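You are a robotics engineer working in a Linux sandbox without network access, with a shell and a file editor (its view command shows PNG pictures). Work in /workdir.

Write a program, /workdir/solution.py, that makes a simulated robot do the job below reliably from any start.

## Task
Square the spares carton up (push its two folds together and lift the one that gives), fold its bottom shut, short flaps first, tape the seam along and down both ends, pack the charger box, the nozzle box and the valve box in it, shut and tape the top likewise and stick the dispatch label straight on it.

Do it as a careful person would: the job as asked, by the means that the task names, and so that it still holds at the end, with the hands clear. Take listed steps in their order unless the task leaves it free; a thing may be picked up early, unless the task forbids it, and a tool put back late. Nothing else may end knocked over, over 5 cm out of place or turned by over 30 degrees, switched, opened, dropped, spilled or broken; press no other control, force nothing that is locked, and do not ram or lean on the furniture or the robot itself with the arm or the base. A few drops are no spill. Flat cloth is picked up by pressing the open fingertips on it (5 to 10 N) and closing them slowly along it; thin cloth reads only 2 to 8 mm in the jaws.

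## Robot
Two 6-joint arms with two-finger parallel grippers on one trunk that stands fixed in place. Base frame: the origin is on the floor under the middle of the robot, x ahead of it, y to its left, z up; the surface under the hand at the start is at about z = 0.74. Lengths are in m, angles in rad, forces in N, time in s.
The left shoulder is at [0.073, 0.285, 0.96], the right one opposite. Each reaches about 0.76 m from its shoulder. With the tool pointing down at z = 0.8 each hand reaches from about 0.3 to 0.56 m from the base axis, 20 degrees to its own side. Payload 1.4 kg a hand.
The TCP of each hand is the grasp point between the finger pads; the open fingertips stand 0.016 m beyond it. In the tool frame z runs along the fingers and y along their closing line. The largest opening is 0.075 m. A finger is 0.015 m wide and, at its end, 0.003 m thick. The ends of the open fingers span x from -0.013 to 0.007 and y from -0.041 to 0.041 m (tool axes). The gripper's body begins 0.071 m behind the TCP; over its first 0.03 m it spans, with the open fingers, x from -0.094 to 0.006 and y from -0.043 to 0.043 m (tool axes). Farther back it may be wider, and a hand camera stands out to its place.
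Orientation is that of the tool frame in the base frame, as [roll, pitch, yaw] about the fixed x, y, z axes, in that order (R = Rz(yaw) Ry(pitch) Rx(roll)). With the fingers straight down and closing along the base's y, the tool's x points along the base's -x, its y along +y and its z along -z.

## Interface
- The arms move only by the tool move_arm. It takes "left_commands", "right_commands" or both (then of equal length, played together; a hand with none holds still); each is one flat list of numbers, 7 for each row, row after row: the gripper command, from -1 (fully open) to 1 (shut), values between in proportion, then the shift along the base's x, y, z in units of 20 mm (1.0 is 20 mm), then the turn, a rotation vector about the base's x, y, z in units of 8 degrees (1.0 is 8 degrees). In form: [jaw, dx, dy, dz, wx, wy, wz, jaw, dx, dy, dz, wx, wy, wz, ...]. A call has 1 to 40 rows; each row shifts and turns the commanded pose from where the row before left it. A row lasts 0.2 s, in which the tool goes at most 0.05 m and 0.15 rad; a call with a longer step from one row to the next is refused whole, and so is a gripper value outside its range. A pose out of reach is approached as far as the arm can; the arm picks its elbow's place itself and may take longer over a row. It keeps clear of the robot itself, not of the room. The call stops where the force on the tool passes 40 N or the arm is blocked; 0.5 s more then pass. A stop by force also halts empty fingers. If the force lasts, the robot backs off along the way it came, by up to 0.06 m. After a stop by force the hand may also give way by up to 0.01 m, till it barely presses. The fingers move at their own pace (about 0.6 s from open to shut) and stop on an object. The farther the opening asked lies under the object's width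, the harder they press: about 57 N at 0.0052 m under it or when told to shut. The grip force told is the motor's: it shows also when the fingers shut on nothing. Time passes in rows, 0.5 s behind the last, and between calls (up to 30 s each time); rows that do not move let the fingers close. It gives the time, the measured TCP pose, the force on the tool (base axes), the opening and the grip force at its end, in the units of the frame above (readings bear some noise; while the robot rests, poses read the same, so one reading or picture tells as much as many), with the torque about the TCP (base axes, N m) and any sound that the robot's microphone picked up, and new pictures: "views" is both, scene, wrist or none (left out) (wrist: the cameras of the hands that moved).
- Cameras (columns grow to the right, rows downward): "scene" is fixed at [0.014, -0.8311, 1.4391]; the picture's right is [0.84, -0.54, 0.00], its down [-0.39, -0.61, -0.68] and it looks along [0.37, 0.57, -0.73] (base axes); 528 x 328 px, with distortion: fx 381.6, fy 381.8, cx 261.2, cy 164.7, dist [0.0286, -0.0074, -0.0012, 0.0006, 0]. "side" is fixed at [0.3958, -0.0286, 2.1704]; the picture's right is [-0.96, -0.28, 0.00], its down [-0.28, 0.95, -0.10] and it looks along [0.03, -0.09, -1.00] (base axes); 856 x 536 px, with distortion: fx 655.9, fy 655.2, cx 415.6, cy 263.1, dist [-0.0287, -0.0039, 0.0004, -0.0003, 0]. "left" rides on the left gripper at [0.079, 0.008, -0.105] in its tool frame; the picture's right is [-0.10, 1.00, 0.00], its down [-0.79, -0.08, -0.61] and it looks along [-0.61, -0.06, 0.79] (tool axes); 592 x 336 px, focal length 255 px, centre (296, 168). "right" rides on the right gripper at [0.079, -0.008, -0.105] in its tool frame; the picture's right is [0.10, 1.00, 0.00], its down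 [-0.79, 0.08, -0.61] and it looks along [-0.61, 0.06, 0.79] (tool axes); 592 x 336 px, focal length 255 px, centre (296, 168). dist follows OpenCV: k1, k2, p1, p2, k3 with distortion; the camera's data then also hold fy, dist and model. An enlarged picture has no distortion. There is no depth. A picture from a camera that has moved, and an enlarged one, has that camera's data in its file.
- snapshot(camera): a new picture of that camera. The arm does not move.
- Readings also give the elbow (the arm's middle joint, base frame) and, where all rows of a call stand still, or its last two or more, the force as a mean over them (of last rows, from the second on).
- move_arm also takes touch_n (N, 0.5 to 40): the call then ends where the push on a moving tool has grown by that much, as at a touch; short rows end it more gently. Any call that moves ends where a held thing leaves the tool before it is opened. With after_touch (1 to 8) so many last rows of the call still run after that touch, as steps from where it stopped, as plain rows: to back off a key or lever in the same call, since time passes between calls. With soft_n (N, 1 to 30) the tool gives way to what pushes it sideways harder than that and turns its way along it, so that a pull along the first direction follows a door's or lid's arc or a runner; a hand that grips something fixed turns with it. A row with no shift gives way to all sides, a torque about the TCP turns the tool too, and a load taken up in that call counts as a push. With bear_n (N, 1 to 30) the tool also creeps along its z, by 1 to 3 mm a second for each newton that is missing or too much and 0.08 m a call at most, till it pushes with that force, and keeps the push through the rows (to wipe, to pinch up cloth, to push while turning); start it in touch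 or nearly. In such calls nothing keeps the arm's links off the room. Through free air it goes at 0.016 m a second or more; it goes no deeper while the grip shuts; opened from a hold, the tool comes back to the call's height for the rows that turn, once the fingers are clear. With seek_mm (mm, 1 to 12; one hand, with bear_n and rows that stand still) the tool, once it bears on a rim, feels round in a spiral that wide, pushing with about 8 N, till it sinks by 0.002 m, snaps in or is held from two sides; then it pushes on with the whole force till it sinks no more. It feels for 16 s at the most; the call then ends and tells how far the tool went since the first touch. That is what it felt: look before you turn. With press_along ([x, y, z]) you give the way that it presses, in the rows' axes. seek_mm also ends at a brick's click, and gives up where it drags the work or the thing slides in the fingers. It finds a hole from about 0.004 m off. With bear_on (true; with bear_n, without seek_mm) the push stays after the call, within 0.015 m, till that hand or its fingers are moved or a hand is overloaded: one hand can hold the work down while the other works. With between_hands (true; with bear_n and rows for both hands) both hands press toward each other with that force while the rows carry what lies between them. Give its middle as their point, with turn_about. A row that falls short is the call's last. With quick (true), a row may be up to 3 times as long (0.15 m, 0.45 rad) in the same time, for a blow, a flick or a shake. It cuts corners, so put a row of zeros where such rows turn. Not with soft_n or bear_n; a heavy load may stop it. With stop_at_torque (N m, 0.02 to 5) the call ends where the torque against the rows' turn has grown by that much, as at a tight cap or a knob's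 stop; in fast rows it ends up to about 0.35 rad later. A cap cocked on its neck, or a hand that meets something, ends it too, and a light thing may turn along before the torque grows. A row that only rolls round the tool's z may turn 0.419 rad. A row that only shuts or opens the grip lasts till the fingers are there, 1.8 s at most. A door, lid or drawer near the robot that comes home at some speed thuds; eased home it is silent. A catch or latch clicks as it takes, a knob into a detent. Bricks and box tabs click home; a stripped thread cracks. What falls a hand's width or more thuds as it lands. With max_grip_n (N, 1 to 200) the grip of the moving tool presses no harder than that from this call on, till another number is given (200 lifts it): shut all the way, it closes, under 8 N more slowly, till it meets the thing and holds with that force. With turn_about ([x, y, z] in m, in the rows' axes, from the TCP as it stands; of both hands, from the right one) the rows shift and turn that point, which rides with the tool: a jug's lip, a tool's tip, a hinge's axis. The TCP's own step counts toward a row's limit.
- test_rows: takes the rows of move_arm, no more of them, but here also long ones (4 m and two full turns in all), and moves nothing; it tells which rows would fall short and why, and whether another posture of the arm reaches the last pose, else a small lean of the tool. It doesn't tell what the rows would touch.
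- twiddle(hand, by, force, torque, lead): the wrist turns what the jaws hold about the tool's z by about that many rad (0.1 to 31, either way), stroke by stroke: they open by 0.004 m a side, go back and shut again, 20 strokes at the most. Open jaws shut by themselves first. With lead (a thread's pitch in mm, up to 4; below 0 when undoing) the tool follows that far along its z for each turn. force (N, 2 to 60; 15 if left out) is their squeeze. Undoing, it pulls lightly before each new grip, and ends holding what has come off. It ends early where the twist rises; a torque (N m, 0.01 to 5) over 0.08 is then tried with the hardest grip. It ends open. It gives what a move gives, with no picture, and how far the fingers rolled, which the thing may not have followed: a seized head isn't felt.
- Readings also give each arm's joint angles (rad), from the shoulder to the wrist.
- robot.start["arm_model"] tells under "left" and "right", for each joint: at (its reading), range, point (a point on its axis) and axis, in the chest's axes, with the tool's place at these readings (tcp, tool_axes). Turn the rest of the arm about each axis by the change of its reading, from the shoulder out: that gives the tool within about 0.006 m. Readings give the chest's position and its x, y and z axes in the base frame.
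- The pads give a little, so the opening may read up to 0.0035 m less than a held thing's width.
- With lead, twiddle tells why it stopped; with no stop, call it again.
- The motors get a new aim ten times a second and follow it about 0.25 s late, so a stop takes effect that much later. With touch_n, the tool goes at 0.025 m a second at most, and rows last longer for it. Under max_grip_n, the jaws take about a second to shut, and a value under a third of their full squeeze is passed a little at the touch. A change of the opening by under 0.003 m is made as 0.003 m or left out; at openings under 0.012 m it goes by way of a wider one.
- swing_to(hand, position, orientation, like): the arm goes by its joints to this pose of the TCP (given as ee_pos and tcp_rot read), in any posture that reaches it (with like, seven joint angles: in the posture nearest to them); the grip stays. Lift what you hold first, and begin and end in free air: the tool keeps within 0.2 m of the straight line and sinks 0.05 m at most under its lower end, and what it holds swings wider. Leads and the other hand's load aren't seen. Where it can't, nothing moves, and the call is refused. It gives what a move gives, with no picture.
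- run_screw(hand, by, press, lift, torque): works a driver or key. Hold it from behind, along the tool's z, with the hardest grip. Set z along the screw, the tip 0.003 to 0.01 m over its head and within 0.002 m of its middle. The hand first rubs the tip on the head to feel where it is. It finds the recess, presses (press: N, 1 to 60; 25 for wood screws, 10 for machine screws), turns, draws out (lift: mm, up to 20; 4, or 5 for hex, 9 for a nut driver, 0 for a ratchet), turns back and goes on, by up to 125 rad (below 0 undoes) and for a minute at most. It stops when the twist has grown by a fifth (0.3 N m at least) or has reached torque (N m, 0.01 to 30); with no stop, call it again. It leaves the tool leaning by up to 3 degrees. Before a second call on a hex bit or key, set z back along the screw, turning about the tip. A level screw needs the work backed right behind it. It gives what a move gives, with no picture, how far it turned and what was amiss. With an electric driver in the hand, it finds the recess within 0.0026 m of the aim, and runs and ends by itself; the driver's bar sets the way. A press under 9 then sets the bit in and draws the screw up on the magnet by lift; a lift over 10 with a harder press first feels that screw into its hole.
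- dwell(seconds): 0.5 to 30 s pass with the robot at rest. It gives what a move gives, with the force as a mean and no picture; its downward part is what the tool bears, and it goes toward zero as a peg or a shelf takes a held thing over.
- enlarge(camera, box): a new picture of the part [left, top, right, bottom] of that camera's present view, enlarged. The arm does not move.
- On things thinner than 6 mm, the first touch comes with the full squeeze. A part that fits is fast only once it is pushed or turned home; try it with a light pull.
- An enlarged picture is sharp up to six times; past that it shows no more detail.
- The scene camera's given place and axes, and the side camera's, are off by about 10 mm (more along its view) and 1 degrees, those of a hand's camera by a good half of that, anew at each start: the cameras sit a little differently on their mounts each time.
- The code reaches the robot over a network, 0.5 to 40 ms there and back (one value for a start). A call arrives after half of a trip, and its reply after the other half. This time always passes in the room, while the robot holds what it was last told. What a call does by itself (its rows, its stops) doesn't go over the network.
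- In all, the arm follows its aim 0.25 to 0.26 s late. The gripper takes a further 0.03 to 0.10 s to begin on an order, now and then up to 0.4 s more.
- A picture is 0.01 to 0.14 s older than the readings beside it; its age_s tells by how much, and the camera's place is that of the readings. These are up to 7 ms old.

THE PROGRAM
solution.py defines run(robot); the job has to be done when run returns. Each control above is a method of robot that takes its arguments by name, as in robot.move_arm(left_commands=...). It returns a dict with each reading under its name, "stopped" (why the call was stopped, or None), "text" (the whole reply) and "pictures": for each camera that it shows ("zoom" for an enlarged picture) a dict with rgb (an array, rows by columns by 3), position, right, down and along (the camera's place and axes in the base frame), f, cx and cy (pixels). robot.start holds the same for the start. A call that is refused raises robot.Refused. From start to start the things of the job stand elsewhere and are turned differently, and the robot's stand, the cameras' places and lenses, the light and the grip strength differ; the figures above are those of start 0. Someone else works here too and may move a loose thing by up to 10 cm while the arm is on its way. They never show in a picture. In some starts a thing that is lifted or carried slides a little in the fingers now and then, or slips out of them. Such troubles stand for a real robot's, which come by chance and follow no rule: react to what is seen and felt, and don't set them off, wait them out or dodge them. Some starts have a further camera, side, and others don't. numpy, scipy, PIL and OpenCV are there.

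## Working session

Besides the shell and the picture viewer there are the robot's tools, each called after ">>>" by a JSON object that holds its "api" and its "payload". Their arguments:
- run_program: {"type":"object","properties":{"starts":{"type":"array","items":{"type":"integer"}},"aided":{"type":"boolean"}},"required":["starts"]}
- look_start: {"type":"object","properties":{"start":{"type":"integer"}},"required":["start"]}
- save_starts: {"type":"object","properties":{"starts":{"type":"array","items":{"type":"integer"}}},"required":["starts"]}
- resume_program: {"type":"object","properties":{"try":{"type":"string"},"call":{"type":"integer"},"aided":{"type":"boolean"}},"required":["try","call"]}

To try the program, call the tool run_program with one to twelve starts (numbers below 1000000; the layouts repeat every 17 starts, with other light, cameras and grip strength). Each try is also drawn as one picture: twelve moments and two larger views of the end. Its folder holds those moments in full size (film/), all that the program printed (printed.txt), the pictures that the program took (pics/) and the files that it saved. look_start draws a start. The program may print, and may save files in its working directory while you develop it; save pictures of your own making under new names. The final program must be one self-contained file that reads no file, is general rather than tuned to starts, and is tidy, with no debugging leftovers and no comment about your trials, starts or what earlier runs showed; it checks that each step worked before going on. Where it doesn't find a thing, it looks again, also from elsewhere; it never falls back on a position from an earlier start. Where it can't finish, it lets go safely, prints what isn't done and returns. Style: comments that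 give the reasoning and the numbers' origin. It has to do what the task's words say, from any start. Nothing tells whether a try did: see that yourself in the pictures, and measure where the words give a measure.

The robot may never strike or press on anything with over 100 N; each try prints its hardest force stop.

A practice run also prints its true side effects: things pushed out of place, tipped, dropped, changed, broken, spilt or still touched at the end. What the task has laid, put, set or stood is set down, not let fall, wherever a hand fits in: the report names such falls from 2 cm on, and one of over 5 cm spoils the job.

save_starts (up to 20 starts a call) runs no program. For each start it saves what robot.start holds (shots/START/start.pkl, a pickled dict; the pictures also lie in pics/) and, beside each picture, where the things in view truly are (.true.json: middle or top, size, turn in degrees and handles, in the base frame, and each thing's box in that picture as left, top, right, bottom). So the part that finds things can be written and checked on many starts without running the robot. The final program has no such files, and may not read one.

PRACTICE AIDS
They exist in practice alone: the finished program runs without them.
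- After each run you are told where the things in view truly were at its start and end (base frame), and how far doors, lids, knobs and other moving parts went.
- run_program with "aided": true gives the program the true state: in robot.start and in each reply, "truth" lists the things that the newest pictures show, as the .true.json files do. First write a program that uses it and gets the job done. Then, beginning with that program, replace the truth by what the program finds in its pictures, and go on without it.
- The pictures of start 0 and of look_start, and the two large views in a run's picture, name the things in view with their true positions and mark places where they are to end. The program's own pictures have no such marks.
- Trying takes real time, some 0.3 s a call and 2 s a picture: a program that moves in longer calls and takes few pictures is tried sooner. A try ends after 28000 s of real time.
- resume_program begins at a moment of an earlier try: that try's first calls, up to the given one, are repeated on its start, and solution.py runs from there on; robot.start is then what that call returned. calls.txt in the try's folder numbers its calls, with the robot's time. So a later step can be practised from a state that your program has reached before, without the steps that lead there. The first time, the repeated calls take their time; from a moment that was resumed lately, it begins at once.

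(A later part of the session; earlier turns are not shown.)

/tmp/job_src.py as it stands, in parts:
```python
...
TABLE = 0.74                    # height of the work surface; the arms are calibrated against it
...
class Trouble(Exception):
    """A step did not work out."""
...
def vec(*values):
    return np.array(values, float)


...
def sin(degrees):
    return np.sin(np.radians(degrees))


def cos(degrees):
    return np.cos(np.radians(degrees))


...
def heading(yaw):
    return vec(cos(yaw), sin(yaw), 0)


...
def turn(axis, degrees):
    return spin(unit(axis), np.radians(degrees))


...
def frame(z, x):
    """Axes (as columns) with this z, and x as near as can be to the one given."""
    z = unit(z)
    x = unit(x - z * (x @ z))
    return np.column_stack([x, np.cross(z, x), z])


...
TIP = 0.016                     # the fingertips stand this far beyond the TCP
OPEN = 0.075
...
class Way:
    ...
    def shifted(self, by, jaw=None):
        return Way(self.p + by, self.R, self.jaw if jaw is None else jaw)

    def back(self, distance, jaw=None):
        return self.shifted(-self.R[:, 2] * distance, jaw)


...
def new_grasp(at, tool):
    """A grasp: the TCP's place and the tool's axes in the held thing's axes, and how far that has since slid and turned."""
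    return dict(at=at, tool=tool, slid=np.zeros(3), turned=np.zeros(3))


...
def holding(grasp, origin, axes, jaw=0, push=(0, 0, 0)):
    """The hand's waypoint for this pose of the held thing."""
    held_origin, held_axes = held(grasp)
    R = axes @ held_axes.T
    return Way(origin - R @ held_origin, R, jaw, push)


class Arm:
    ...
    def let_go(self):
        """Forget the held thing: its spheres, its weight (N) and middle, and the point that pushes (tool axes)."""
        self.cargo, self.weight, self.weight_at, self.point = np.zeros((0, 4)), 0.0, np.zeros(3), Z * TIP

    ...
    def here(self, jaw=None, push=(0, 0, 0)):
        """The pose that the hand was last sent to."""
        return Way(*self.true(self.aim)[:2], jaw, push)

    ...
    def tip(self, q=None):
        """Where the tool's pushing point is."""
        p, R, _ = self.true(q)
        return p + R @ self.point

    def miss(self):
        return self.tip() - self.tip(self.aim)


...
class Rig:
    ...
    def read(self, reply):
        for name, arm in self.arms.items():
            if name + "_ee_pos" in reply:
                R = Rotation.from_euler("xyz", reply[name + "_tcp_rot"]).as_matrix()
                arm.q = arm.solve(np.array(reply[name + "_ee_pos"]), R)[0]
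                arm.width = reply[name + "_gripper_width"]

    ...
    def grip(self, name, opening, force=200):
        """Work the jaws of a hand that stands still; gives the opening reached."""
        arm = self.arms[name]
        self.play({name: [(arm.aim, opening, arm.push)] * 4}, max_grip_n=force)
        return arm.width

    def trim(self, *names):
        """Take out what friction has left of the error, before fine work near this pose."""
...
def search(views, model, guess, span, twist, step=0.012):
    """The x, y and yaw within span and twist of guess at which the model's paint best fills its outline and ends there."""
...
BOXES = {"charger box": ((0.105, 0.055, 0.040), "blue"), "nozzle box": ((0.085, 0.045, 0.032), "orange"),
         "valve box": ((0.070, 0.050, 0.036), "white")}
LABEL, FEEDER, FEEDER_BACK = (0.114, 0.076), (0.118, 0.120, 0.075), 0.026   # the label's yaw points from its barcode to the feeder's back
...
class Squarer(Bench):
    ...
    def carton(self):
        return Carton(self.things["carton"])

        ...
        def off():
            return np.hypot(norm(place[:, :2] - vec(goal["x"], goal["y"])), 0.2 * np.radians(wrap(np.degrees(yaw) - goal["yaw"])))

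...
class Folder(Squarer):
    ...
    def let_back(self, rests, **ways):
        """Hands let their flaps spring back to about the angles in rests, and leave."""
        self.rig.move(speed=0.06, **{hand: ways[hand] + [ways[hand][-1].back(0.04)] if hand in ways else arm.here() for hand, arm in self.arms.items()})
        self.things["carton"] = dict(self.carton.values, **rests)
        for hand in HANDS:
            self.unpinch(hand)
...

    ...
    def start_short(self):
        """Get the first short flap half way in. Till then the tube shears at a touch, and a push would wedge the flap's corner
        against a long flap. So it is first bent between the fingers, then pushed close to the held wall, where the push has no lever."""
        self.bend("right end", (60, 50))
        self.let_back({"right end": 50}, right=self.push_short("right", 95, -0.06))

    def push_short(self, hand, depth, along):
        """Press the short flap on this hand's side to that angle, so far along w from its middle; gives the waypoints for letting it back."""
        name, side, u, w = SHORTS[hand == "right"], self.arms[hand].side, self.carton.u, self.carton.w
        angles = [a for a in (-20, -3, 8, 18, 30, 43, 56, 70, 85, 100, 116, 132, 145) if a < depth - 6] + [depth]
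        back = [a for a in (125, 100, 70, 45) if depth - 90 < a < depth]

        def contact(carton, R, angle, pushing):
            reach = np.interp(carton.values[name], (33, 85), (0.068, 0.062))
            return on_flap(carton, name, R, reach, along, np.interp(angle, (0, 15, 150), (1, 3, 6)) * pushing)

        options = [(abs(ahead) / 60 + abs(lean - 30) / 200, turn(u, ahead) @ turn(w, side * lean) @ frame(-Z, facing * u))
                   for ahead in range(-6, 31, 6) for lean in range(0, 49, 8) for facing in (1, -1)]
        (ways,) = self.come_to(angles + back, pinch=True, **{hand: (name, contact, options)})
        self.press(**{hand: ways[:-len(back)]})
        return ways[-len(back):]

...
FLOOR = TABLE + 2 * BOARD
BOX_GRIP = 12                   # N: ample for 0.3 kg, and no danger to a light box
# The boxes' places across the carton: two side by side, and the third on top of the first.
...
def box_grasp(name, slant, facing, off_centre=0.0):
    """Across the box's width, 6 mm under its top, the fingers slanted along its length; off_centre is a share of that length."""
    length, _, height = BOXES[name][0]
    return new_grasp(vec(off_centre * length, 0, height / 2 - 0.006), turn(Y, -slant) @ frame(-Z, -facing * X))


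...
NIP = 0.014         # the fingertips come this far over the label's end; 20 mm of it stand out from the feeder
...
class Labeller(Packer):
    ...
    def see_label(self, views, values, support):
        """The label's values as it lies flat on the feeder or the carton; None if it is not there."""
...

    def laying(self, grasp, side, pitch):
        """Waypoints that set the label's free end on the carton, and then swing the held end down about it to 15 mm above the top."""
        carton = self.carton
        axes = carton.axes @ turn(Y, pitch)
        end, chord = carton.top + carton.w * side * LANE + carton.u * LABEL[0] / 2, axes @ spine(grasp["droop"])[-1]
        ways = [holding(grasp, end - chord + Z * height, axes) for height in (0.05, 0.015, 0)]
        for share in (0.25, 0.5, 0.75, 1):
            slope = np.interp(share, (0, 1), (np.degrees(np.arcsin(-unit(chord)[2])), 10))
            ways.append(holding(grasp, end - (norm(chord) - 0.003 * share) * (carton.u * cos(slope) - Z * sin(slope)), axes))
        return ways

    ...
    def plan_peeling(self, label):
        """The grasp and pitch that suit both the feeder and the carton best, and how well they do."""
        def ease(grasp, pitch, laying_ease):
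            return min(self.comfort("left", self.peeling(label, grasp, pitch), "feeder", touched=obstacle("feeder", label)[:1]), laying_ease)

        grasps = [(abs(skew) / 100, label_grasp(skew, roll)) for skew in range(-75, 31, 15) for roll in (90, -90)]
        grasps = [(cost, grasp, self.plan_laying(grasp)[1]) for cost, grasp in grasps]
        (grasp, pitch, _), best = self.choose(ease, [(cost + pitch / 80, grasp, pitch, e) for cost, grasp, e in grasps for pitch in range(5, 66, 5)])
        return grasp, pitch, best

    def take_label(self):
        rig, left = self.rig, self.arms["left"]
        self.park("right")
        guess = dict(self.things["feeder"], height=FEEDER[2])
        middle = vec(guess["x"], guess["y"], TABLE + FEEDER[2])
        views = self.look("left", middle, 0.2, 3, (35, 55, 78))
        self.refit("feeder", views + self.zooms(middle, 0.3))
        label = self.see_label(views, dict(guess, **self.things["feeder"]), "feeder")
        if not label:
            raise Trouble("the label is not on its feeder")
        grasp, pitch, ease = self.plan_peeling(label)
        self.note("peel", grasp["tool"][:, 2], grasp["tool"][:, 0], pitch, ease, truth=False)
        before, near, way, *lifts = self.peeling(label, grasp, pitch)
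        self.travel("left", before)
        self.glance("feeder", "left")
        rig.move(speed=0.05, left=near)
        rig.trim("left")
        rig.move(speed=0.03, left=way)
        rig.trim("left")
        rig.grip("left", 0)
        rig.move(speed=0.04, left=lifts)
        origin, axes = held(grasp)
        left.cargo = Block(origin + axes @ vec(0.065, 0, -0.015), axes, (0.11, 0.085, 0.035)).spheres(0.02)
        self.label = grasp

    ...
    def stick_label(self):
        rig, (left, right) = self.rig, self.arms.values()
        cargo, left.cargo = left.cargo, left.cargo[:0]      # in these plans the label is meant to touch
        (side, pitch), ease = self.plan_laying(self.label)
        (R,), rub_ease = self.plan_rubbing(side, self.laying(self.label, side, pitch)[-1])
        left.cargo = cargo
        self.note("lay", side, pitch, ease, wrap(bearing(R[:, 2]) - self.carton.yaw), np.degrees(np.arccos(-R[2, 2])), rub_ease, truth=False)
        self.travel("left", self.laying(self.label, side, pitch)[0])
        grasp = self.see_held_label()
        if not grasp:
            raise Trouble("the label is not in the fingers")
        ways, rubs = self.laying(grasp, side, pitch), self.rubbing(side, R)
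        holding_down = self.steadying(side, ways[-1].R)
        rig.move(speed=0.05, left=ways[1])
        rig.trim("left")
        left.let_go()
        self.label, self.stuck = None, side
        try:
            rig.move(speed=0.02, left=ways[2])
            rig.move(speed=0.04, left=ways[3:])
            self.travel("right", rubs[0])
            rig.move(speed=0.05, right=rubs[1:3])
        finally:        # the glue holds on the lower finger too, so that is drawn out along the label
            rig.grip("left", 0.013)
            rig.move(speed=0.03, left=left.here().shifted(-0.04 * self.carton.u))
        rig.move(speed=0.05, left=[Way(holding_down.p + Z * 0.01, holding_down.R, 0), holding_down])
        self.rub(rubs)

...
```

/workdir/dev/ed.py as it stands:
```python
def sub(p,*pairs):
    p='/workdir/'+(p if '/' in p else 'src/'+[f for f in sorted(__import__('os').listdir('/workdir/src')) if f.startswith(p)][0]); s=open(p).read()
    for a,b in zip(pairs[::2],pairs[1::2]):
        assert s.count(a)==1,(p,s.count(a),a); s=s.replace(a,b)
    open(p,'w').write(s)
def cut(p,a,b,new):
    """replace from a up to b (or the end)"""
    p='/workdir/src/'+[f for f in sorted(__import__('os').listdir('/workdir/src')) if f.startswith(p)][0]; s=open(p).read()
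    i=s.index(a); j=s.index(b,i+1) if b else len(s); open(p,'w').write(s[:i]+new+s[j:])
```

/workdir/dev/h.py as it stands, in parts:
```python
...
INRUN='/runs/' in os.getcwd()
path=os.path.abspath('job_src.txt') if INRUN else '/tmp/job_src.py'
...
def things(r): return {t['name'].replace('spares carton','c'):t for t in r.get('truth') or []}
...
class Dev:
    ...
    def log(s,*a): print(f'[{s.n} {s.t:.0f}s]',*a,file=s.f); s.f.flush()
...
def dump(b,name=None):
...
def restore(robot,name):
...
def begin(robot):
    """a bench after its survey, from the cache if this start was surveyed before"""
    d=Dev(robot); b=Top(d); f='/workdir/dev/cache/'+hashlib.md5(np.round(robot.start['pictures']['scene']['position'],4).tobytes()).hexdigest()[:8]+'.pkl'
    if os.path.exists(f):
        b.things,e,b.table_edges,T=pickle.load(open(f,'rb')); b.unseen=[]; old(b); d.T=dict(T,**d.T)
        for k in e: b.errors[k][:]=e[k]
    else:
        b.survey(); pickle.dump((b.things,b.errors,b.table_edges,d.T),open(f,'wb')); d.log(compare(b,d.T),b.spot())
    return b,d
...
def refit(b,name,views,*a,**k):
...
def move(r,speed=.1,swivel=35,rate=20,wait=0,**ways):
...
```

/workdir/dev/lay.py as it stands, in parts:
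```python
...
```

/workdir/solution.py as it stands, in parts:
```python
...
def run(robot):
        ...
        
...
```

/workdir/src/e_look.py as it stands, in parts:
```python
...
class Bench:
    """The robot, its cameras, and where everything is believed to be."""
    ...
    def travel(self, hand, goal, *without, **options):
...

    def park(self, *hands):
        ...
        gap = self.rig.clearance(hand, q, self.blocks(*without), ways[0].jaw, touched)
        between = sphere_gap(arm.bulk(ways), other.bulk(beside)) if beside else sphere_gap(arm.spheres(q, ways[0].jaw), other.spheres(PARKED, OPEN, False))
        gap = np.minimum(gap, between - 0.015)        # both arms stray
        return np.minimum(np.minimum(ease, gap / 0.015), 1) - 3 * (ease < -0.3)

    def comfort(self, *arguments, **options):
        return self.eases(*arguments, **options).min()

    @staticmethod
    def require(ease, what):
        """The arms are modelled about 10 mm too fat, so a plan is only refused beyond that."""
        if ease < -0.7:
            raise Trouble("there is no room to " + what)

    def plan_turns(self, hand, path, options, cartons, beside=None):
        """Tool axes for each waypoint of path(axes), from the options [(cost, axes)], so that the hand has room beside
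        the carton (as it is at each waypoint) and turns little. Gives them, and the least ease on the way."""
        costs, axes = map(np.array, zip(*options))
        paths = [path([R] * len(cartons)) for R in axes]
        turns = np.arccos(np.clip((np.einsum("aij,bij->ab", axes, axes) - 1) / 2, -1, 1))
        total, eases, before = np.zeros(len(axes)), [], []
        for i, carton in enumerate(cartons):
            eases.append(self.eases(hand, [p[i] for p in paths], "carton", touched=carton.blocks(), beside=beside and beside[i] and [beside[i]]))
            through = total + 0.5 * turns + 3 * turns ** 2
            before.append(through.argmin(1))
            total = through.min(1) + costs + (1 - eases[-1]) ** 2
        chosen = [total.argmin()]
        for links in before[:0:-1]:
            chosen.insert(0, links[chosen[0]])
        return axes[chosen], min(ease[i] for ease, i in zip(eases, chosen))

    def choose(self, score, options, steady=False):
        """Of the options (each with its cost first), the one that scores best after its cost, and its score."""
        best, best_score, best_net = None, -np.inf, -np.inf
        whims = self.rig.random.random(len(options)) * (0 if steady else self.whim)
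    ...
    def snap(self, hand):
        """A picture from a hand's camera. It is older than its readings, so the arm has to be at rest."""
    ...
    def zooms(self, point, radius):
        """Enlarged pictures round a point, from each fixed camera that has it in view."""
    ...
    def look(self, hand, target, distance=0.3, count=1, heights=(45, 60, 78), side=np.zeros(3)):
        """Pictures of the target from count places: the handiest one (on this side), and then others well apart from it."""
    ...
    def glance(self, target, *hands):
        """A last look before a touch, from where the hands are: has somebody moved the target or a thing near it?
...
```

```bash
cd /workdir; cat > /tmp/e.py <<'EOF'
import sys; sys.path.insert(0,'/workdir/dev')
from ed import *
cut('j','''    @staticmethod
    def peeling''','''    def laying(''','''    @staticmethod
    def peeling(label, grasp, pitch):
        """Waypoints that bring the open fingers round the label's overhanging end, close them on it, and lift it off.
        A steep finger that merely closed would butt against the label's edge. So the lower one takes the end up from
        beneath, and then stays where it is while the hand shifts by half of what the jaws close."""
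        along, axes = heading(label["yaw"]), turn(Z, label["yaw"]) @ turn(Y, pitch)
        end = vec(label["x"], label["y"], TABLE + label["height"]) - along * LABEL[0] / 2
        under, raised = end - Z * 0.008, end + (Z + along * pitch / 150) * (NIP * sin(pitch) + pitch * 0.0001)
        wide = min((0.014 + NIP * sin(pitch)) / cos(pitch), OPEN)

        def way(lower_pad, jaw):
            return holding(grasp, lower_pad + axes[:, 2] * jaw / 2, axes, jaw)

        first, shut = way(under, wide), way(raised, 0)
        closing = [way(raised - axes[:, 2] * 0.007 * share, wide + (0.014 - wide) * share) for share in np.linspace(0, 1, 5)]
        return [first.shifted(-0.04 * along + Z * 0.0004 * pitch), first.shifted(-0.022 * along), first, *closing,
                shut.shifted(Z * 0.02), shut.shifted(Z * (0.04 + LABEL[0] * sin(pitch + 10)))]

''')
sub('j','''        before, near, way, *lifts = self.peeling(label, grasp, pitch)
        self.travel("left", before)
        self.glance("feeder", "left")
        rig.move(speed=0.05, left=near)
        rig.trim("left")
        rig.move(speed=0.03, left=way)
        rig.trim("left")
        rig.grip("left", 0)
        rig.move(speed=0.04, left=lifts)
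''','''        before, near, around, *closing, peeled, lifted = self.peeling(label, grasp, pitch)
        self.travel("left", before)
        self.glance("feeder", "left")
        for way in (near, around):
            rig.move(speed=0.04, left=way)
            rig.trim("left")
        self.note_peek("around")
        rig.move(speed=0.02, left=closing)
        self.note_peek("closed")
        rig.grip("left", 0)
        self.note_peek("shut")
        rig.move(speed=0.04, left=[peeled, lifted])
''',
'''    def take_label(self):
        rig, left = self.rig, self.arms["left"]
        self.park("right")
        guess = dict(self.things["feeder"], height=FEEDER[2])
        middle = vec(guess["x"], guess["y"], TABLE + FEEDER[2])
        views = self.look("left", middle, 0.2, 3, (35, 55, 78))
        self.refit("feeder", views + self.zooms(middle, 0.3))
        label = self.see_label(views, dict(guess, **self.things["feeder"]), "feeder")
        if not label:
''','''    def label_on_feeder(self):
        self.park("right")
        middle = vec(self.things["feeder"]["x"], self.things["feeder"]["y"], TABLE + FEEDER[2])
        views = self.look("left", middle, 0.2, 3, (35, 55, 78))
        self.refit("feeder", views + self.zooms(middle, 0.3))
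        return self.see_label(views, dict(self.things["feeder"], height=FEEDER[2]), "feeder")

    def take_label(self):
        rig, left, label = self.rig, self.arms["left"], self.label_on_feeder()
        if not label:
''',
'''        if not grasp:
            raise Trouble("the label is not in the fingers")''','''        if not grasp:
            if self.label_on_feeder():
                self.label = None
                left.let_go()
            raise Trouble("the label is not in the fingers")''',
'[(cost + pitch / 80, grasp, pitch, e)','[(cost + pitch / 80 + (pitch / 60) ** 2, grasp, pitch, e)')
sub('i','''    """Across the box's width, 6 mm under its top, the fingers slanted along its length; off_centre is a share of that length."""
    length, _, height = BOXES[name][0]
    return new_grasp(vec(off_centre * length, 0, height / 2 - 0.006),''','''    """Across the box's width, the fingers slanted along its length; off_centre is a share of that length.
    They reach down to about 9 mm above its bottom, so that it can slide a little without falling out."""
    length, _, height = BOXES[name][0]
    return new_grasp(vec(off_centre * length, 0, 0.008 + (TIP + 0.001) * cos(slant / 2) - height / 2),''',
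'BOX_GRIP = 12 ','BOX_GRIP = 20 ')
sub('g','''        self.let_back({"right end": 50}, right=self.push_short("right", 95, -0.06))

    def push_short(self, hand, depth, along):
        """Press the short flap on this hand's side to that angle, so far along w from its middle; gives the waypoints for letting it back."""
''','''        self.let_back({"right end": 50}, right=self.push_short("right", 95, -0.066, [-self.carton.w]))

    def push_short(self, hand, depth, along, facings=None):
        """Press the short flap on this hand's side to that angle, so far along w from its middle, the fingers' straight side
        toward one of the facings. Gives the waypoints for letting it back."""
''',
'frame(-Z, facing * u))','frame(-Z, facing))','''for lean in range(0, 49, 8) for facing in (1, -1)]
        (ways,)''','''for lean in range(0, 49, 8) for facing in facings or (u, -u)]
        (ways,)''')
EOF
python /tmp/e.py; cat >> dev/h.py <<'EOF'
PEEK=[0]
def note_peek(b,tag):
    if INRUN and PEEK[0]:
        a=b.arms['left']; b.snap('left'); b.zooms(a.tip(),.06); b.rig.robot.log(tag,np.round(a.miss()*1e3),a.width)
Bench.note_peek=note_peek
EOF
grep -n "def look" -A22 src/e_look.py; cat dev/full.py | head -50
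```

```text
150:    def look(self, hand, target, distance=0.3, count=1, heights=(45, 60, 78), side=np.zeros(3)):
151-        """Pictures of the target from count places: the handiest one (on this side), and then others well apart from it."""
152-        arm = self.arms[hand]
153-        postures = self.vantages(hand, target, (distance, distance * 1.25), heights)
154-        p, R, _ = arm.true(postures)
155-        sights = unit(target - p - R @ self.first[hand].place)
156-        views, cost = [], 8 * np.maximum(sights @ side, -0.6)
157-        for _ in range(count):
158-            best = np.argmin(cost + norm(postures - arm.aim))
159-            self.travel(hand, postures[best])
160-            views.append(self.snap(hand))
161-            cost += 8 * np.maximum(0, 0.6 - norm(sights - sights[best]))
162-        return views
163-
164-    def find_flat(self, views):
165-        """The flat carton: a tan rectangle whose upper layer has its slots 35 mm from the middle, toward the left fold."""
166-        size = (LENGTH + WIDTH, LONG_WALL + 2 * FLAP)
167-        score, x, y, yaw = rectangles(views, "card in any light", TABLE + 0.008, size, 0.03, wanted=1)[0]
168-        return flat_carton(x, y, yaw) if score > 0.35 else None
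169-
170-    def slots_first(self, views, values):
171-        """The flat carton's values, turned by half a turn if its slots lie on the other side."""
172-        carton, dark = Carton(values), []
"""dry run of the whole job on layouts: the arms follow their aims, the cameras confirm what is believed"""
import sys; sys.path.insert(0,'/workdir/dev')
from lay import *
import h,io
def read(r,reply):
    for a in r.arms.values():
        if a.aim is None: continue
        a.q=a.aim; hw=getattr(a,'hw',0)
        if a.jaw>hw: a.hw=hw=0
        a.width=max(a.jaw,hw)
_read=Rig.read
Bench.refit=lambda *a,**k:True; Bench.snap=lambda *a:None; Bench.zooms=lambda *a:[]; h.dump=lambda *a,**k:None
Fake.dwell=lambda s,**k:dict(s.r,text='',stopped=None)
Bench.see_held=lambda s,h,g,p:g
_g=Rig.grip
def _grip(r,n,o,force=200):
    f=sys._getframe(1); c=f.f_code.co_name
    if o==0: r.arms[n].hw={'grip_gun':.021,'take_box':f.f_locals.get('width'),'take_label':0}.get(c,.003)
    return _g(r,n,o,force)
Rig.grip=_grip
def _it(s):
    for hand,arm in s.arms.items(): o=s.carton.u*arm.side; s.look(hand,s.carton.centre+o*.1,.3,1,(25,40,55),o)
    return True
Taper.is_taped=_it
Labeller.see_label=lambda s,v,values,sup:values
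def _shl(s): s.look("right",s.carton.top+Z*.07,0.24,2,(45,60,78),s.carton.u); return s.label
Labeller.see_held_label=_shl
def _la(s): s.park('left'); s.look('right',s.carton.top,.25,2,(60,78)); return 0
Labeller.label_angle=_la
def _ci(s,name,hand='right'): s.look(hand,s.carton.centre+.03*s.carton.u,.32,1,(70,85)); del s.things[name]; s.packed.append(name); return True
Packer.check_in=_ci
_sh=Squarer.shove
def shove(s,goal):
    ok=_sh(s,goal); s.note('shove',ok,vec(goal['x'],goal['y'],goal['yaw']))
    if ok: s.things['carton']=dict(goal)
    return ok
Squarer.shove=shove
Job.take_stock=lambda s:(_ for _ in ()).throw(SystemExit)
if __name__=='__main__':
  V='-v' in sys.argv
  for n in [int(a) for a in sys.argv[1:] if a.isdigit()] or range(17):
    Rig.read=_read; b,d=bench(n); Rig.read=read; d.f=io.StringIO(); t=time.time()
    try: b.work(b.next_step); left=b.finish()
    except SystemExit: left='STOPPED'
    except Exception: left=traceback.format_exc()[-700:]
    L=[l.split('] ',1)[1].replace(' |  |','') for l in d.f.getvalue().split('\n') if l]
    print('==',n,left,'sim',round(d.robot.t),'cpu',round(time.time()-t))
    for l in L:
        low=[float(x) for x in re.findall(r'(?<![\[\d.-])(-?\d\.\d+)(?: \[[^\]]*\](?: -?\d+ -?[\d.]+)?)?\s*$',l.split('|')[0])] if l.startswith(('plan','pinch','anchor','box','relay','shift','swing','peel','lay')) else []
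        if V and not l.startswith((' .','(')) or l.startswith(('trouble','shove','relay','bent','bring')) or any(x<.3 for x in low): print('   ',l[:190])
```

```bash
cd /workdir; cat > /tmp/e.py <<'EOF'
import sys; sys.path.insert(0,'/workdir/dev')
from ed import *
sub('j','end - Z * 0.008,','end - Z * 0.009,','wide = min((0.014 + NIP * sin(pitch)) / cos(pitch), OPEN)','wide = (0.022 - pitch * 0.00012 + NIP * sin(pitch)) / cos(pitch)     # the upper fingertip stays 5 to 13 mm above the label')
sub('i','about 9 mm above','8 mm above','0.008 + (TIP + 0.001) * cos(slant / 2) - height / 2','0.008 + TIP - height / 2')
EOF
python /tmp/e.py; (timeout 570 python dev/full.py 7 0 16 3 -v > /tmp/f1.txt 2>&1 &) ; timeout 570 python dev/full.py 8 6 9 12 -v > /tmp/f2.txt 2>&1; sleep 20; cat /tmp/f1.txt /tmp/f2.txt | awk '/^==/{n=0; print} /plan right/{if(n++==0)print} /box |relay|peel|trouble|Error/{print}' | grep -v "DONE\|glance\|refresh" | sed 's/  */ /g' | cut -c1-100
```

```text
== 7 [] sim 1100 cpu 100
 plan right 90/11 90/6 62/0 0.714
 box charger box left [ 0.045 48. 1. 4. -8. ] (0, -12) -0.721
 relay 0.29 0.215 -70 (165, 12) 1
 box left [ 0.045 48. 1. 4. -8. ] (0, 0) 1.0
 box nozzle box right [ 0.06 40. 1. 16. 8. ] (0, 12) -4.068
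 relay 0.5 -0.03 -10 (0, 0) 1
 box right [ 0.045 16. 1. 16. 0. ] (0, 0) 1.0
 box valve box left [ 0.06 56. 1. 10. 0. ] (180, 0) 1.0
 peel [ 1. 0. -0.] [-0. 1. -0.] 60 1.0
== 0 [] sim 1046 cpu 64
 plan right 90/11 90/6 62/0 0.633
 box charger box right [0.03 8. 1. 4. 0. ] (0, -12) 1.0
 box nozzle box right [ 0.045 32. 1. 16. 8. ] (0, 0) 0.725
 box valve box right [ 0.06 32. 1. 10. 8. ] (180, 0) 1.0
 peel [ 1. 0. -0.] [-0. 1. -0.] 25 1.0
== 16 [] sim 1126 cpu 58
 plan right 90/11 90/6 62/0 0.61
 box charger box right [0.03 8. 1. 4. 0. ] (0, -12) -9.128
 relay 0.465 0.005 -40 (180, -12) 0.734
 box right [0.03 8. 1. 4. 0. ] (180, 0) 0.751
 box nozzle box right [ 0.06 40. 1. 16. 8. ] (0, 0) -4.576
 relay 0.395 0.005 -10 (0, 0) 1
 box right [ 0.06 40. 1. 16. 8. ] (0, 0) 0.778
 box valve box right [ 0.045 24. 1. 4. 0. ] (0, -12) 1.0
 peel [ 1. 0. -0.] [-0. 1. -0.] 10 1.0
== 3 [] sim 1082 cpu 44
 plan right 90/11 90/6 62/0 0.608
 box charger box right [0.03 8. 1. 4. 0. ] (0, -12) -6.777
 relay 0.57 -0.065 -40 (180, 0) 0.645
 box right [0.03 8. 1. 4. 0. ] (0, 12) 0.452
 box nozzle box right [ 0.06 40. 1. 16. 8. ] (180, 0) 1.0
 box valve box right [ 0.06 40. 1. 4. 0. ] (180, -12) -6.374
 relay 0.395 0.005 -10 (0, 12) 1
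 box right [ 0.06 40. 1. 4. 0. ] (0, 0) 0.96
 peel [ 1. 0. -0.] [-0. -1. -0.] 20 1.0
== 8 [] sim 1090 cpu 86
 plan right 90/11 90/6 62/0 0.684
 box charger box left [ 0.06 48. 1. 4. -8. ] (180, 0) 1.0
 box nozzle box right [ 0.03 8. 1. 16. 0. ] (0, 0) 0.839
 box valve box right [ 0.015 8. -1. 4. 0. ] (180, 12) 0.268
 relay 0.465 -0.03 -40 (180, 0) 1
 box right [0.03 8. 1. 4. 0. ] (0, 0) 1.0
 peel [ 1. 0. -0.] [-0. 1. -0.] 50 1.0
== 6 [] sim 1080 cpu 65
 plan right 90/11 90/6 62/0 0.703
 box charger box right [0.03 8. 1. 4. 0. ] (0, 0) 1.0
 box nozzle box right [ 0.03 8. 1. 16. 0. ] (0, 0) -0.674
 relay 0.395 0.04 -10 (180, 12) 0.377
 box right [ 0.06 40. 1. 16. 8. ] (0, 0) 1.0
 box valve box left [ 0.06 56. 1. 4. 0. ] (180, 0) 1.0
 peel [ 0.866 -0.5 -0. ] [-0.5 -0.866 -0. ] 25 0.866
== 9 [] sim 1096 cpu 44
 plan right 90/11 90/6 62/0 0.581
 box charger box right [0.03 8. 1. 4. 0. ] (0, -12) 0.95
 box nozzle box right [ 0.045 16. 1. 16. 0. ] (0, 0) -0.052
 relay 0.395 0.005 -10 (180, -12) 1
 box right [ 0.06 40. 1. 16. 8. ] (0, 0) 0.935
 box valve box right [ 0.06 40. 1. 4. 0. ] (0, 12) -0.188
 relay 0.395 0.005 -10 (0, 0) 1
 box right [ 0.06 40. 1. 4. 0. ] (0, 0) 0.803
 peel [ 0.866 -0.5 -0. ] [-0.5 -0.866 -0. ] 25 0.721
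== 12 [] sim 1100 cpu 59
 plan right 90/11 90/6 62/0 0.703
 box charger box right [0.03 8. 1. 4. 0. ] (180, 0) 1.0
 box nozzle box right [ 0.06 40. 1. 16. 8. ] (180, 12) -6.523
 relay 0.36 0.04 -10 (180, 0) 1
 box right [ 0.045 24. 1. 16. 0. ] (0, 0) 1.0
 box valve box right [ 0.045 24. 1. 4. 0. ] (180, -12) 0.232
 relay 0.36 0.005 -10 (165, -12) 0.688
 box right [ 0.045 24. 1. 4. 0. ] (0, -12) 0.908
 peel [ 0.866 -0.5 -0. ] [-0.5 -0.866 -0. ] 25 0.559
```

```bash
cd /workdir; sed -n 28,56p dev/h.py; sed -n '/^def whole/,/^PEEK/p' dev/h.py; cat > dev/M <<'EOF'
#!/usr/bin/env python
"""M state 'body' [state 'body' ...]: dev solution that picks its test by the start number in the cwd"""
import sys,re
a=sys.argv[1:]; o="import sys,os; sys.path.insert(0,'/workdir/dev')\nfrom h import *\ndef run(robot):\n    here=os.getcwd()\n"
for st,body in zip(a[::2],a[1::2]):
    n=re.search(r'_start\d+',st)[0]
    o+=f"    if here.endswith('{n}'):\n        b,d=restore(robot,'{st}.pkl')\n        for a in b.arms.values(): a.unsure=True\n        def body():\n"+''.join('            '+l+'\n' for l in body.strip().split('\n'))
o+="    try: body()\n    except Trouble: d.log('FAILED'); dump(b)\n    except Exception: d.log(traceback.format_exc()[-900:])\n    pickle.dump(JOINTS,open('joints.pkl','wb'))\n"
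open('/workdir/solution.py','w').write(o)
EOF
chmod +x dev/M; grep -n "joints.pkl" dev/h.py
```

```text
            return r
        return call
def dump(b,name=None):
    r=b.rig.robot; b.rig.robot=None
    for v in b.first.values(): v.maps={}
    try: pickle.dump((b.__dict__,r.n,r.T),open(name or f'state_{r.n}.pkl','wb'))
    finally: b.rig.robot=r
def old(b):
    c=b.things['carton']; [b.__dict__.setdefault(k,v) for k,v in dict(hidden={},whim=0.,stuck=0,rubbed=False,label=None,packed=[],taped=0,maybe=[],gun_home=None,gun_left=None,taken=None).items()]; b.taken=b.taken if b.taken and len(b.taken)==4 else None
    if 'table_edges' not in b.__dict__: b.table_edges=np.array([[-1.,0,b.table_edge],[0,1,-.4]])
    if 'gains' not in b.__dict__:
        b.gains={k:np.ones(3) for k in b.errors}
        for v in b.first.values(): v.gains=b.gains
    if 'rests' in c: r=c.pop('rests'); c.update(lying=r=='lying',sealed=r=='base')
def restore(robot,name):
    D,n,T=pickle.load(open(name if name[0]=='/' else '/workdir/runs/'+name,'rb')); b=Top.__new__(Top); b.__dict__.update(D)
    [a.__dict__.setdefault('unsure',False) for a in b.arms.values()]
    old(b); d=Dev(robot,n); d.T=dict(T,**d.T); b.rig.robot=d; b.rig.read(robot.start); return b,d
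def begin(robot):
    """a bench after its survey, from the cache if this start was surveyed before"""
    d=Dev(robot); b=Top(d); f='/workdir/dev/cache/'+hashlib.md5(np.round(robot.start['pictures']['scene']['position'],4).tobytes()).hexdigest()[:8]+'.pkl'
    if os.path.exists(f):
        b.things,e,b.table_edges,T=pickle.load(open(f,'rb')); b.unseen=[]; old(b); d.T=dict(T,**d.T)
        for k in e: b.errors[k][:]=e[k]
    else:
        b.survey(); pickle.dump((b.things,b.errors,b.table_edges,d.T),open(f,'wb')); d.log(compare(b,d.T),b.spot())
    return b,d
JLOG=[]
_call=Rig.call
def whole(robot,state=None,limit=4):
    """the whole job, with logs; gives up after so many recoveries"""
    if state: b,d=restore(robot,state+'.pkl')
    else: d=Dev(robot); b=Top(d)
    count=[0]; ts=Job.take_stock; sv=Bench.survey
    def take_stock(s):
        count[0]+=1
        if count[0]>limit: raise KeyboardInterrupt
        ts(s); d.log('RECOVERED'); dump(s)
    def survey(s): sv(s); d.log(compare(s,d.T),np.round(s.spot(),3),np.round(list(s.gains.values()),2)[:,::2].ravel())
    Job.take_stock=take_stock; Bench.survey=survey
    try:
        b.work(b.next_step); left=b.finish(); d.log('END',left,compare(b,d.T,'gun'))
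    except KeyboardInterrupt: d.log('GAVE UP')
    except Exception: d.log('CRASH',traceback.format_exc()[-900:])
    d.log('cpu %.0f'%time.process_time())
PEEK=[0]
62:        if len(JLOG)%20<2: pickle.dump(JLOG,open('joints.pkl','wb'))
```

```bash
cd /workdir; sed -i 's/JOINTS/JLOG/' dev/M; dev/M 085_start8/state_1034 'PEEK[0]=1
b.take_label(); b.stick_label(); d.log(b.label_angle())' 085_start9/state_185 'b.start_short(); b.crease("right")' 085_start7/state_602 'import job
job.BOX_GRIP=45
for n in BOXES: b.pack_box(n)'; python -c "import ast;ast.parse(open('solution.py').read())"; grep -n "job\b" dev/h.py | head -5
```

```text
1:"""dev harness: builds src/*.py into the module job, logs, pickles"""
9:job=types.ModuleType('job'); sys.modules['job']=job; exec(compile(SRC,path,'exec'),job.__dict__)
10:from job import *
13:Top=[c for c in job.__dict__.values() if isinstance(c,type) and issubclass(c,Bench)][-1]
166:    """the whole job, with logs; gives up after so many recoveries"""
```

>>> {"api": "resume_program", "payload": {"try": "085_start8", "call": 1034, "aided": true}}

```text
start 8: the program ran to its end; ended at 1497 s after 61 calls; force stops 0; side effects: none; picture: runs/087_start8/film.png
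truly, at the start (base frame, m): spares carton middle [0.292, -0.15, 0.742], turned -64.0 degrees; charger box middle [0.525, 0.242, 0.76], turned -161.0 degrees; spares carton inside top [0.252, -0.17, 0.828], turned -64.0 degrees; nozzle box middle [0.248, 0.149, 0.756], turned 68.0 degrees; valve box middle [0.347, 0.23, 0.758], turned 90.0 degrees; dispatch label middle [0.381, 0.084, 0.815], turned -86.0 degrees; label feeder middle [0.407, 0.086, 0.777], turned -86.0 degrees; spares carton front top flap middle [0.377, -0.11, 0.742], turned to 0.0 degrees (shut 90.0, open 0.0); spares carton left wall middle [0.277, -0.119, 0.749], turned to 2.0 degrees (shut 90.0, open 0.0); spares carton left top flap middle [0.358, -0.08, 0.749], turned to 0.0 degrees (shut 90.0, open 0.0); spares carton back wall middle [0.366, -0.303, 0.752], turned to 178.0 degrees (shut 90.0, open 0.0); spares carton back top flap middle [0.45, -0.263, 0.752], turned to 0.0 degrees (shut 90.0, open 0.0); spares carton front bottom flap middle [0.208, -0.191, 0.742], turned to 0.0 degrees (shut 90.0, open 0.0); spares carton left bottom flap middle [0.196, -0.158, 0.749], turned to 0.0 degrees (shut 90.0, open 0.0); spares carton right wall middle [0.381, -0.335, 0.745], turned to 2.0 degrees (shut 90.0, open 0.0); spares carton back bottom flap middle [0.281, -0.344, 0.752], turned to 0.0 degrees (shut 90.0, open 0.0)
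truly, at the end (base frame, m): spares carton middle [0.432, -0.173, 0.792], turned -64.0 degrees; charger box middle [0.347, -0.266, 0.767], turned 113.0 degrees; nozzle box middle [0.411, -0.232, 0.763], turned -62.0 degrees; valve box middle [0.352, -0.261, 0.805], turned 23.0 degrees; dispatch label middle [0.398, -0.195, 0.845], turned -153.0 degrees; spares carton left top flap middle [0.32, -0.141, 0.837], turned to 92.6 degrees (shut 90.0, open 0.0); spares carton front top flap middle [0.393, -0.192, 0.843], turned to 90.1 degrees (shut 90.0, open 0.0); spares carton back top flap middle [0.316, -0.232, 0.843], turned to 90.1 degrees (shut 90.0, open 0.0); spares carton left wall middle [0.301, -0.103, 0.792], turned to 89.2 degrees (shut 90.0, open 0.0); spares carton right top flap middle [0.388, -0.283, 0.839], turned to 89.9 degrees (shut 90.0, open 0.0); spares carton left bottom flap middle [0.32, -0.141, 0.747], turned to 91.9 degrees (shut 90.0, open 0.0); spares carton front bottom flap middle [0.393, -0.192, 0.742], turned to 90.0 degrees (shut 90.0, open 0.0); spares carton back wall middle [0.277, -0.251, 0.792], turned to 90.8 degrees (shut 90.0, open 0.0); spares carton back bottom flap middle [0.316, -0.232, 0.742], turned to 90.0 degrees (shut 90.0, open 0.0); spares carton right wall middle [0.408, -0.322, 0.792], turned to 89.2 degrees (shut 90.0, open 0.0); label feeder middle [0.407, 0.086, 0.777], turned -86.0 degrees
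truly, parts that move: spares carton front top flap turns from 90 (shut) to 0 (open) degrees: 0 at the start, -12.5 to 90.3 on the way, 90.1 at the end; spares carton left wall turns from 90 (shut) to 0 (open) degrees: 2 at the start, 2 to 135 on the way, 89.2 at the end; spares carton left top flap turns from 90 (shut) to 0 (open) degrees: 0 at the start, -1.5 to 159 on the way, 92.6 at the end; spares carton back wall turns from 90 (shut) to 0 (open) degrees: 178 at the start, 45 to 178 on the way, 90.8 at the end; spares carton back top flap turns from 90 (shut) to 0 (open) degrees: 0 at the start, -4.6 to 90.3 on the way, 90.1 at the end; spares carton front bottom flap turns from 90 (shut) to 0 (open) degrees: 0 at the start, -11.3 to 90.4 on the way, 90 at the end; spares carton left bottom flap turns from 90 (shut) to 0 (open) degrees: 0 at the start, 0 to 161.2 on the way, 91.9 at the end; spares carton right wall turns from 90 (shut) to 0 (open) degrees: 2 at the start, 2 to 135 on the way, 89.2 at the end
```

>>> {"api": "resume_program", "payload": {"try": "085_start9", "call": 185, "aided": true}}

```text
start 9: the program ran to its end; ended at 491 s after 101 calls; force stops 0; side effects: none; picture: runs/088_start9/film.png
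truly, at the start (base frame, m): spares carton middle [0.495, -0.235, 0.742], turned -90.0 degrees; charger box middle [0.421, 0.123, 0.76], turned 141.0 degrees; spares carton inside top [0.45, -0.235, 0.828], turned -90.0 degrees; nozzle box middle [0.486, 0.005, 0.756], turned 114.0 degrees; valve box middle [0.581, 0.149, 0.758], turned -85.0 degrees; dispatch label middle [0.63, -0.03, 0.815], turned -90.0 degrees; spares carton left bottom flap middle [0.405, -0.2, 0.749], turned to 0.0 degrees (shut 90.0, open 0.0); spares carton front bottom flap middle [0.401, -0.235, 0.742], turned to 0.0 degrees (shut 90.0, open 0.0); spares carton left wall middle [0.495, -0.2, 0.749], turned to 2.0 degrees (shut 90.0, open 0.0); spares carton back bottom flap middle [0.401, -0.405, 0.752], turned to 0.0 degrees (shut 90.0, open 0.0); spares carton right bottom flap middle [0.405, -0.44, 0.745], turned to -0.0 degrees (shut 90.0, open 0.0); spares carton back wall middle [0.495, -0.405, 0.752], turned to 178.0 degrees (shut 90.0, open 0.0); spares carton left top flap middle [0.585, -0.2, 0.749], turned to 0.0 degrees (shut 90.0, open 0.0); spares carton front top flap middle [0.589, -0.235, 0.742], turned to 0.0 degrees (shut 90.0, open 0.0); spares carton right wall middle [0.495, -0.44, 0.745], turned to 2.0 degrees (shut 90.0, open 0.0); spares carton back top flap middle [0.589, -0.405, 0.752], turned to 0.0 degrees (shut 90.0, open 0.0)
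truly, at the end (base frame, m): spares carton middle [0.33, -0.247, 0.876], turned -65.0 degrees; charger box middle [0.421, 0.123, 0.76], turned 141.0 degrees; spares carton inside top [0.409, -0.21, 0.921], turned -65.0 degrees; nozzle box middle [0.486, 0.005, 0.756], turned 114.0 degrees; valve box middle [0.581, 0.149, 0.758], turned -85.0 degrees; dispatch label middle [0.63, -0.03, 0.815], turned -90.0 degrees; spares carton right bottom flap middle [0.445, -0.283, 0.928], turned to 83.3 degrees (shut 90.0, open 0.0); spares carton front bottom flap middle [0.329, -0.247, 0.97], turned to -1.4 degrees (shut 90.0, open 0.0); spares carton back bottom flap middle [0.491, -0.178, 0.97], turned to -1.2 degrees (shut 90.0, open 0.0); spares carton left bottom flap middle [0.358, -0.102, 0.966], turned to -0.2 degrees (shut 90.0, open 0.0); spares carton right wall middle [0.462, -0.323, 0.876], turned to 87.7 degrees (shut 90.0, open 0.0); spares carton back wall middle [0.49, -0.178, 0.876], turned to 92.3 degrees (shut 90.0, open 0.0); spares carton left wall middle [0.358, -0.102, 0.876], turned to 87.7 degrees (shut 90.0, open 0.0); spares carton right top flap middle [0.462, -0.323, 0.787], turned to -0.2 degrees (shut 90.0, open 0.0); spares carton front top flap middle [0.331, -0.246, 0.783], turned to 1.6 degrees (shut 90.0, open 0.0); spares carton back top flap middle [0.489, -0.179, 0.783], turned to 1.0 degrees (shut 90.0, open 0.0)
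truly, parts that move: spares carton left bottom flap turns from 90 (shut) to 0 (open) degrees: 0 at the start, -0.2 to 0.2 on the way, -0.2 at the end; spares carton front bottom flap turns from 90 (shut) to 0 (open) degrees: 0 at the start, -5.3 to 0.6 on the way, -1.4 at the end; spares carton left wall turns from 90 (shut) to 0 (open) degrees: 2 at the start, 2 to 135 on the way, 87.7 at the end; spares carton back bottom flap turns from 90 (shut) to 0 (open) degrees: 0 at the start, -7.1 to 2.1 on the way, -1.2 at the end; spares carton right bottom flap turns from 90 (shut) to 0 (open) degrees: -0 at the start, -0.2 to 142 on the way, 83.3 at the end; spares carton back wall turns from 90 (shut) to 0 (open) degrees: 178 at the start, 45 to 178 on the way, 92.3 at the end; spares carton left top flap turns from 90 (shut) to 0 (open) degrees: 0 at the start, 0 to 1.5 on the way, 1.2 at the end; spares carton front top flap turns from 90 (shut) to 0 (open) degrees: 0 at the start, 0 to 3.8 on the way, 1.6 at the end
```

>>> {"api": "resume_program", "payload": {"try": "085_start7", "call": 602, "aided": true}}

```text
start 7: the program ran to its end; ended at 1048 s after 108 calls; force stops 0; side effects: spares charger broken; spares nozzles broken; spares nozzles is still touched; picture: runs/089_start7/film.png
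truly, at the start (base frame, m): spares carton middle [0.356, -0.132, 0.742], turned -76.0 degrees; charger box middle [0.205, 0.171, 0.76], turned -97.0 degrees; spares carton inside top [0.312, -0.143, 0.828], turned -76.0 degrees; nozzle box middle [0.425, 0.226, 0.756], turned -19.0 degrees; valve box middle [0.565, 0.156, 0.758], turned 74.0 degrees; dispatch label middle [0.364, 0.084, 0.815], turned -92.0 degrees; spares carton left bottom flap middle [0.26, -0.12, 0.749], turned to 0.0 degrees (shut 90.0, open 0.0); spares carton left wall middle [0.347, -0.098, 0.749], turned to 2.0 degrees (shut 90.0, open 0.0); spares carton front bottom flap middle [0.265, -0.155, 0.742], turned to 0.0 degrees (shut 90.0, open 0.0); spares carton left top flap middle [0.434, -0.076, 0.749], turned to 0.0 degrees (shut 90.0, open 0.0); spares carton front top flap middle [0.447, -0.109, 0.742], turned to 0.0 degrees (shut 90.0, open 0.0); label feeder middle [0.39, 0.084, 0.777], turned -92.0 degrees; spares carton back bottom flap middle [0.307, -0.32, 0.752], turned to 0.0 degrees (shut 90.0, open 0.0); spares carton back wall middle [0.398, -0.296, 0.752], turned to 178.0 degrees (shut 90.0, open 0.0); spares carton back top flap middle [0.488, -0.273, 0.752], turned to 0.0 degrees (shut 90.0, open 0.0); carton leaflet middle [0.656, -0.246, 0.873], turned -91.0 degrees
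truly, at the end (base frame, m): spares carton middle [0.464, -0.165, 0.792], turned -64.0 degrees; charger box middle [0.369, -0.246, 0.767], turned -70.0 degrees; spares carton inside top [0.386, -0.203, 0.748], turned -64.0 degrees; nozzle box middle [0.316, 0.213, 0.756], turned 50.0 degrees; valve box middle [0.565, 0.156, 0.758], turned 74.0 degrees; dispatch label middle [0.364, 0.084, 0.815], turned -92.0 degrees; label feeder middle [0.39, 0.084, 0.777], turned -92.0 degrees; spares carton left wall middle [0.333, -0.097, 0.792], turned to 87.8 degrees (shut 90.0, open 0.0); spares carton left top flap middle [0.333, -0.097, 0.882], turned to 0.3 degrees (shut 90.0, open 0.0); spares carton left bottom flap middle [0.354, -0.135, 0.746], turned to 90.0 degrees (shut 90.0, open 0.0); spares carton front bottom flap middle [0.425, -0.184, 0.742], turned to 90.1 degrees (shut 90.0, open 0.0); spares carton front top flap middle [0.464, -0.165, 0.886], turned to -0.1 degrees (shut 90.0, open 0.0); spares carton back bottom flap middle [0.35, -0.228, 0.742], turned to 90.3 degrees (shut 90.0, open 0.0)
truly, parts that move: spares carton left bottom flap turns from 90 (shut) to 0 (open) degrees: 0 at the start, 0 to 157.5 on the way, 90 at the end; spares carton left wall turns from 90 (shut) to 0 (open) degrees: 2 at the start, 2 to 135 on the way, 87.8 at the end; spares carton front bottom flap turns from 90 (shut) to 0 (open) degrees: 0 at the start, -4.8 to 90.3 on the way, 90.1 at the end; spares carton left top flap turns from 90 (shut) to 0 (open) degrees: 0 at the start, 0 to 0.4 on the way, 0.3 at the end; spares carton front top flap turns from 90 (shut) to 0 (open) degrees: 0 at the start, -3.6 to 4.5 on the way, -0.1 at the end; spares carton back bottom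 flap turns from 90 (shut) to 0 (open) degrees: 0 at the start, -28.4 to 90.4 on the way, 90.3 at the end; spares carton back wall turns from 90 (shut) to 0 (open) degrees: 178 at the start, 45 to 178 on the way, 92.2 at the end; spares carton back top flap turns from 90 (shut) to 0 (open) degrees: 0 at the start, 0 to 6.4 on the way, 0.8 at the end
```

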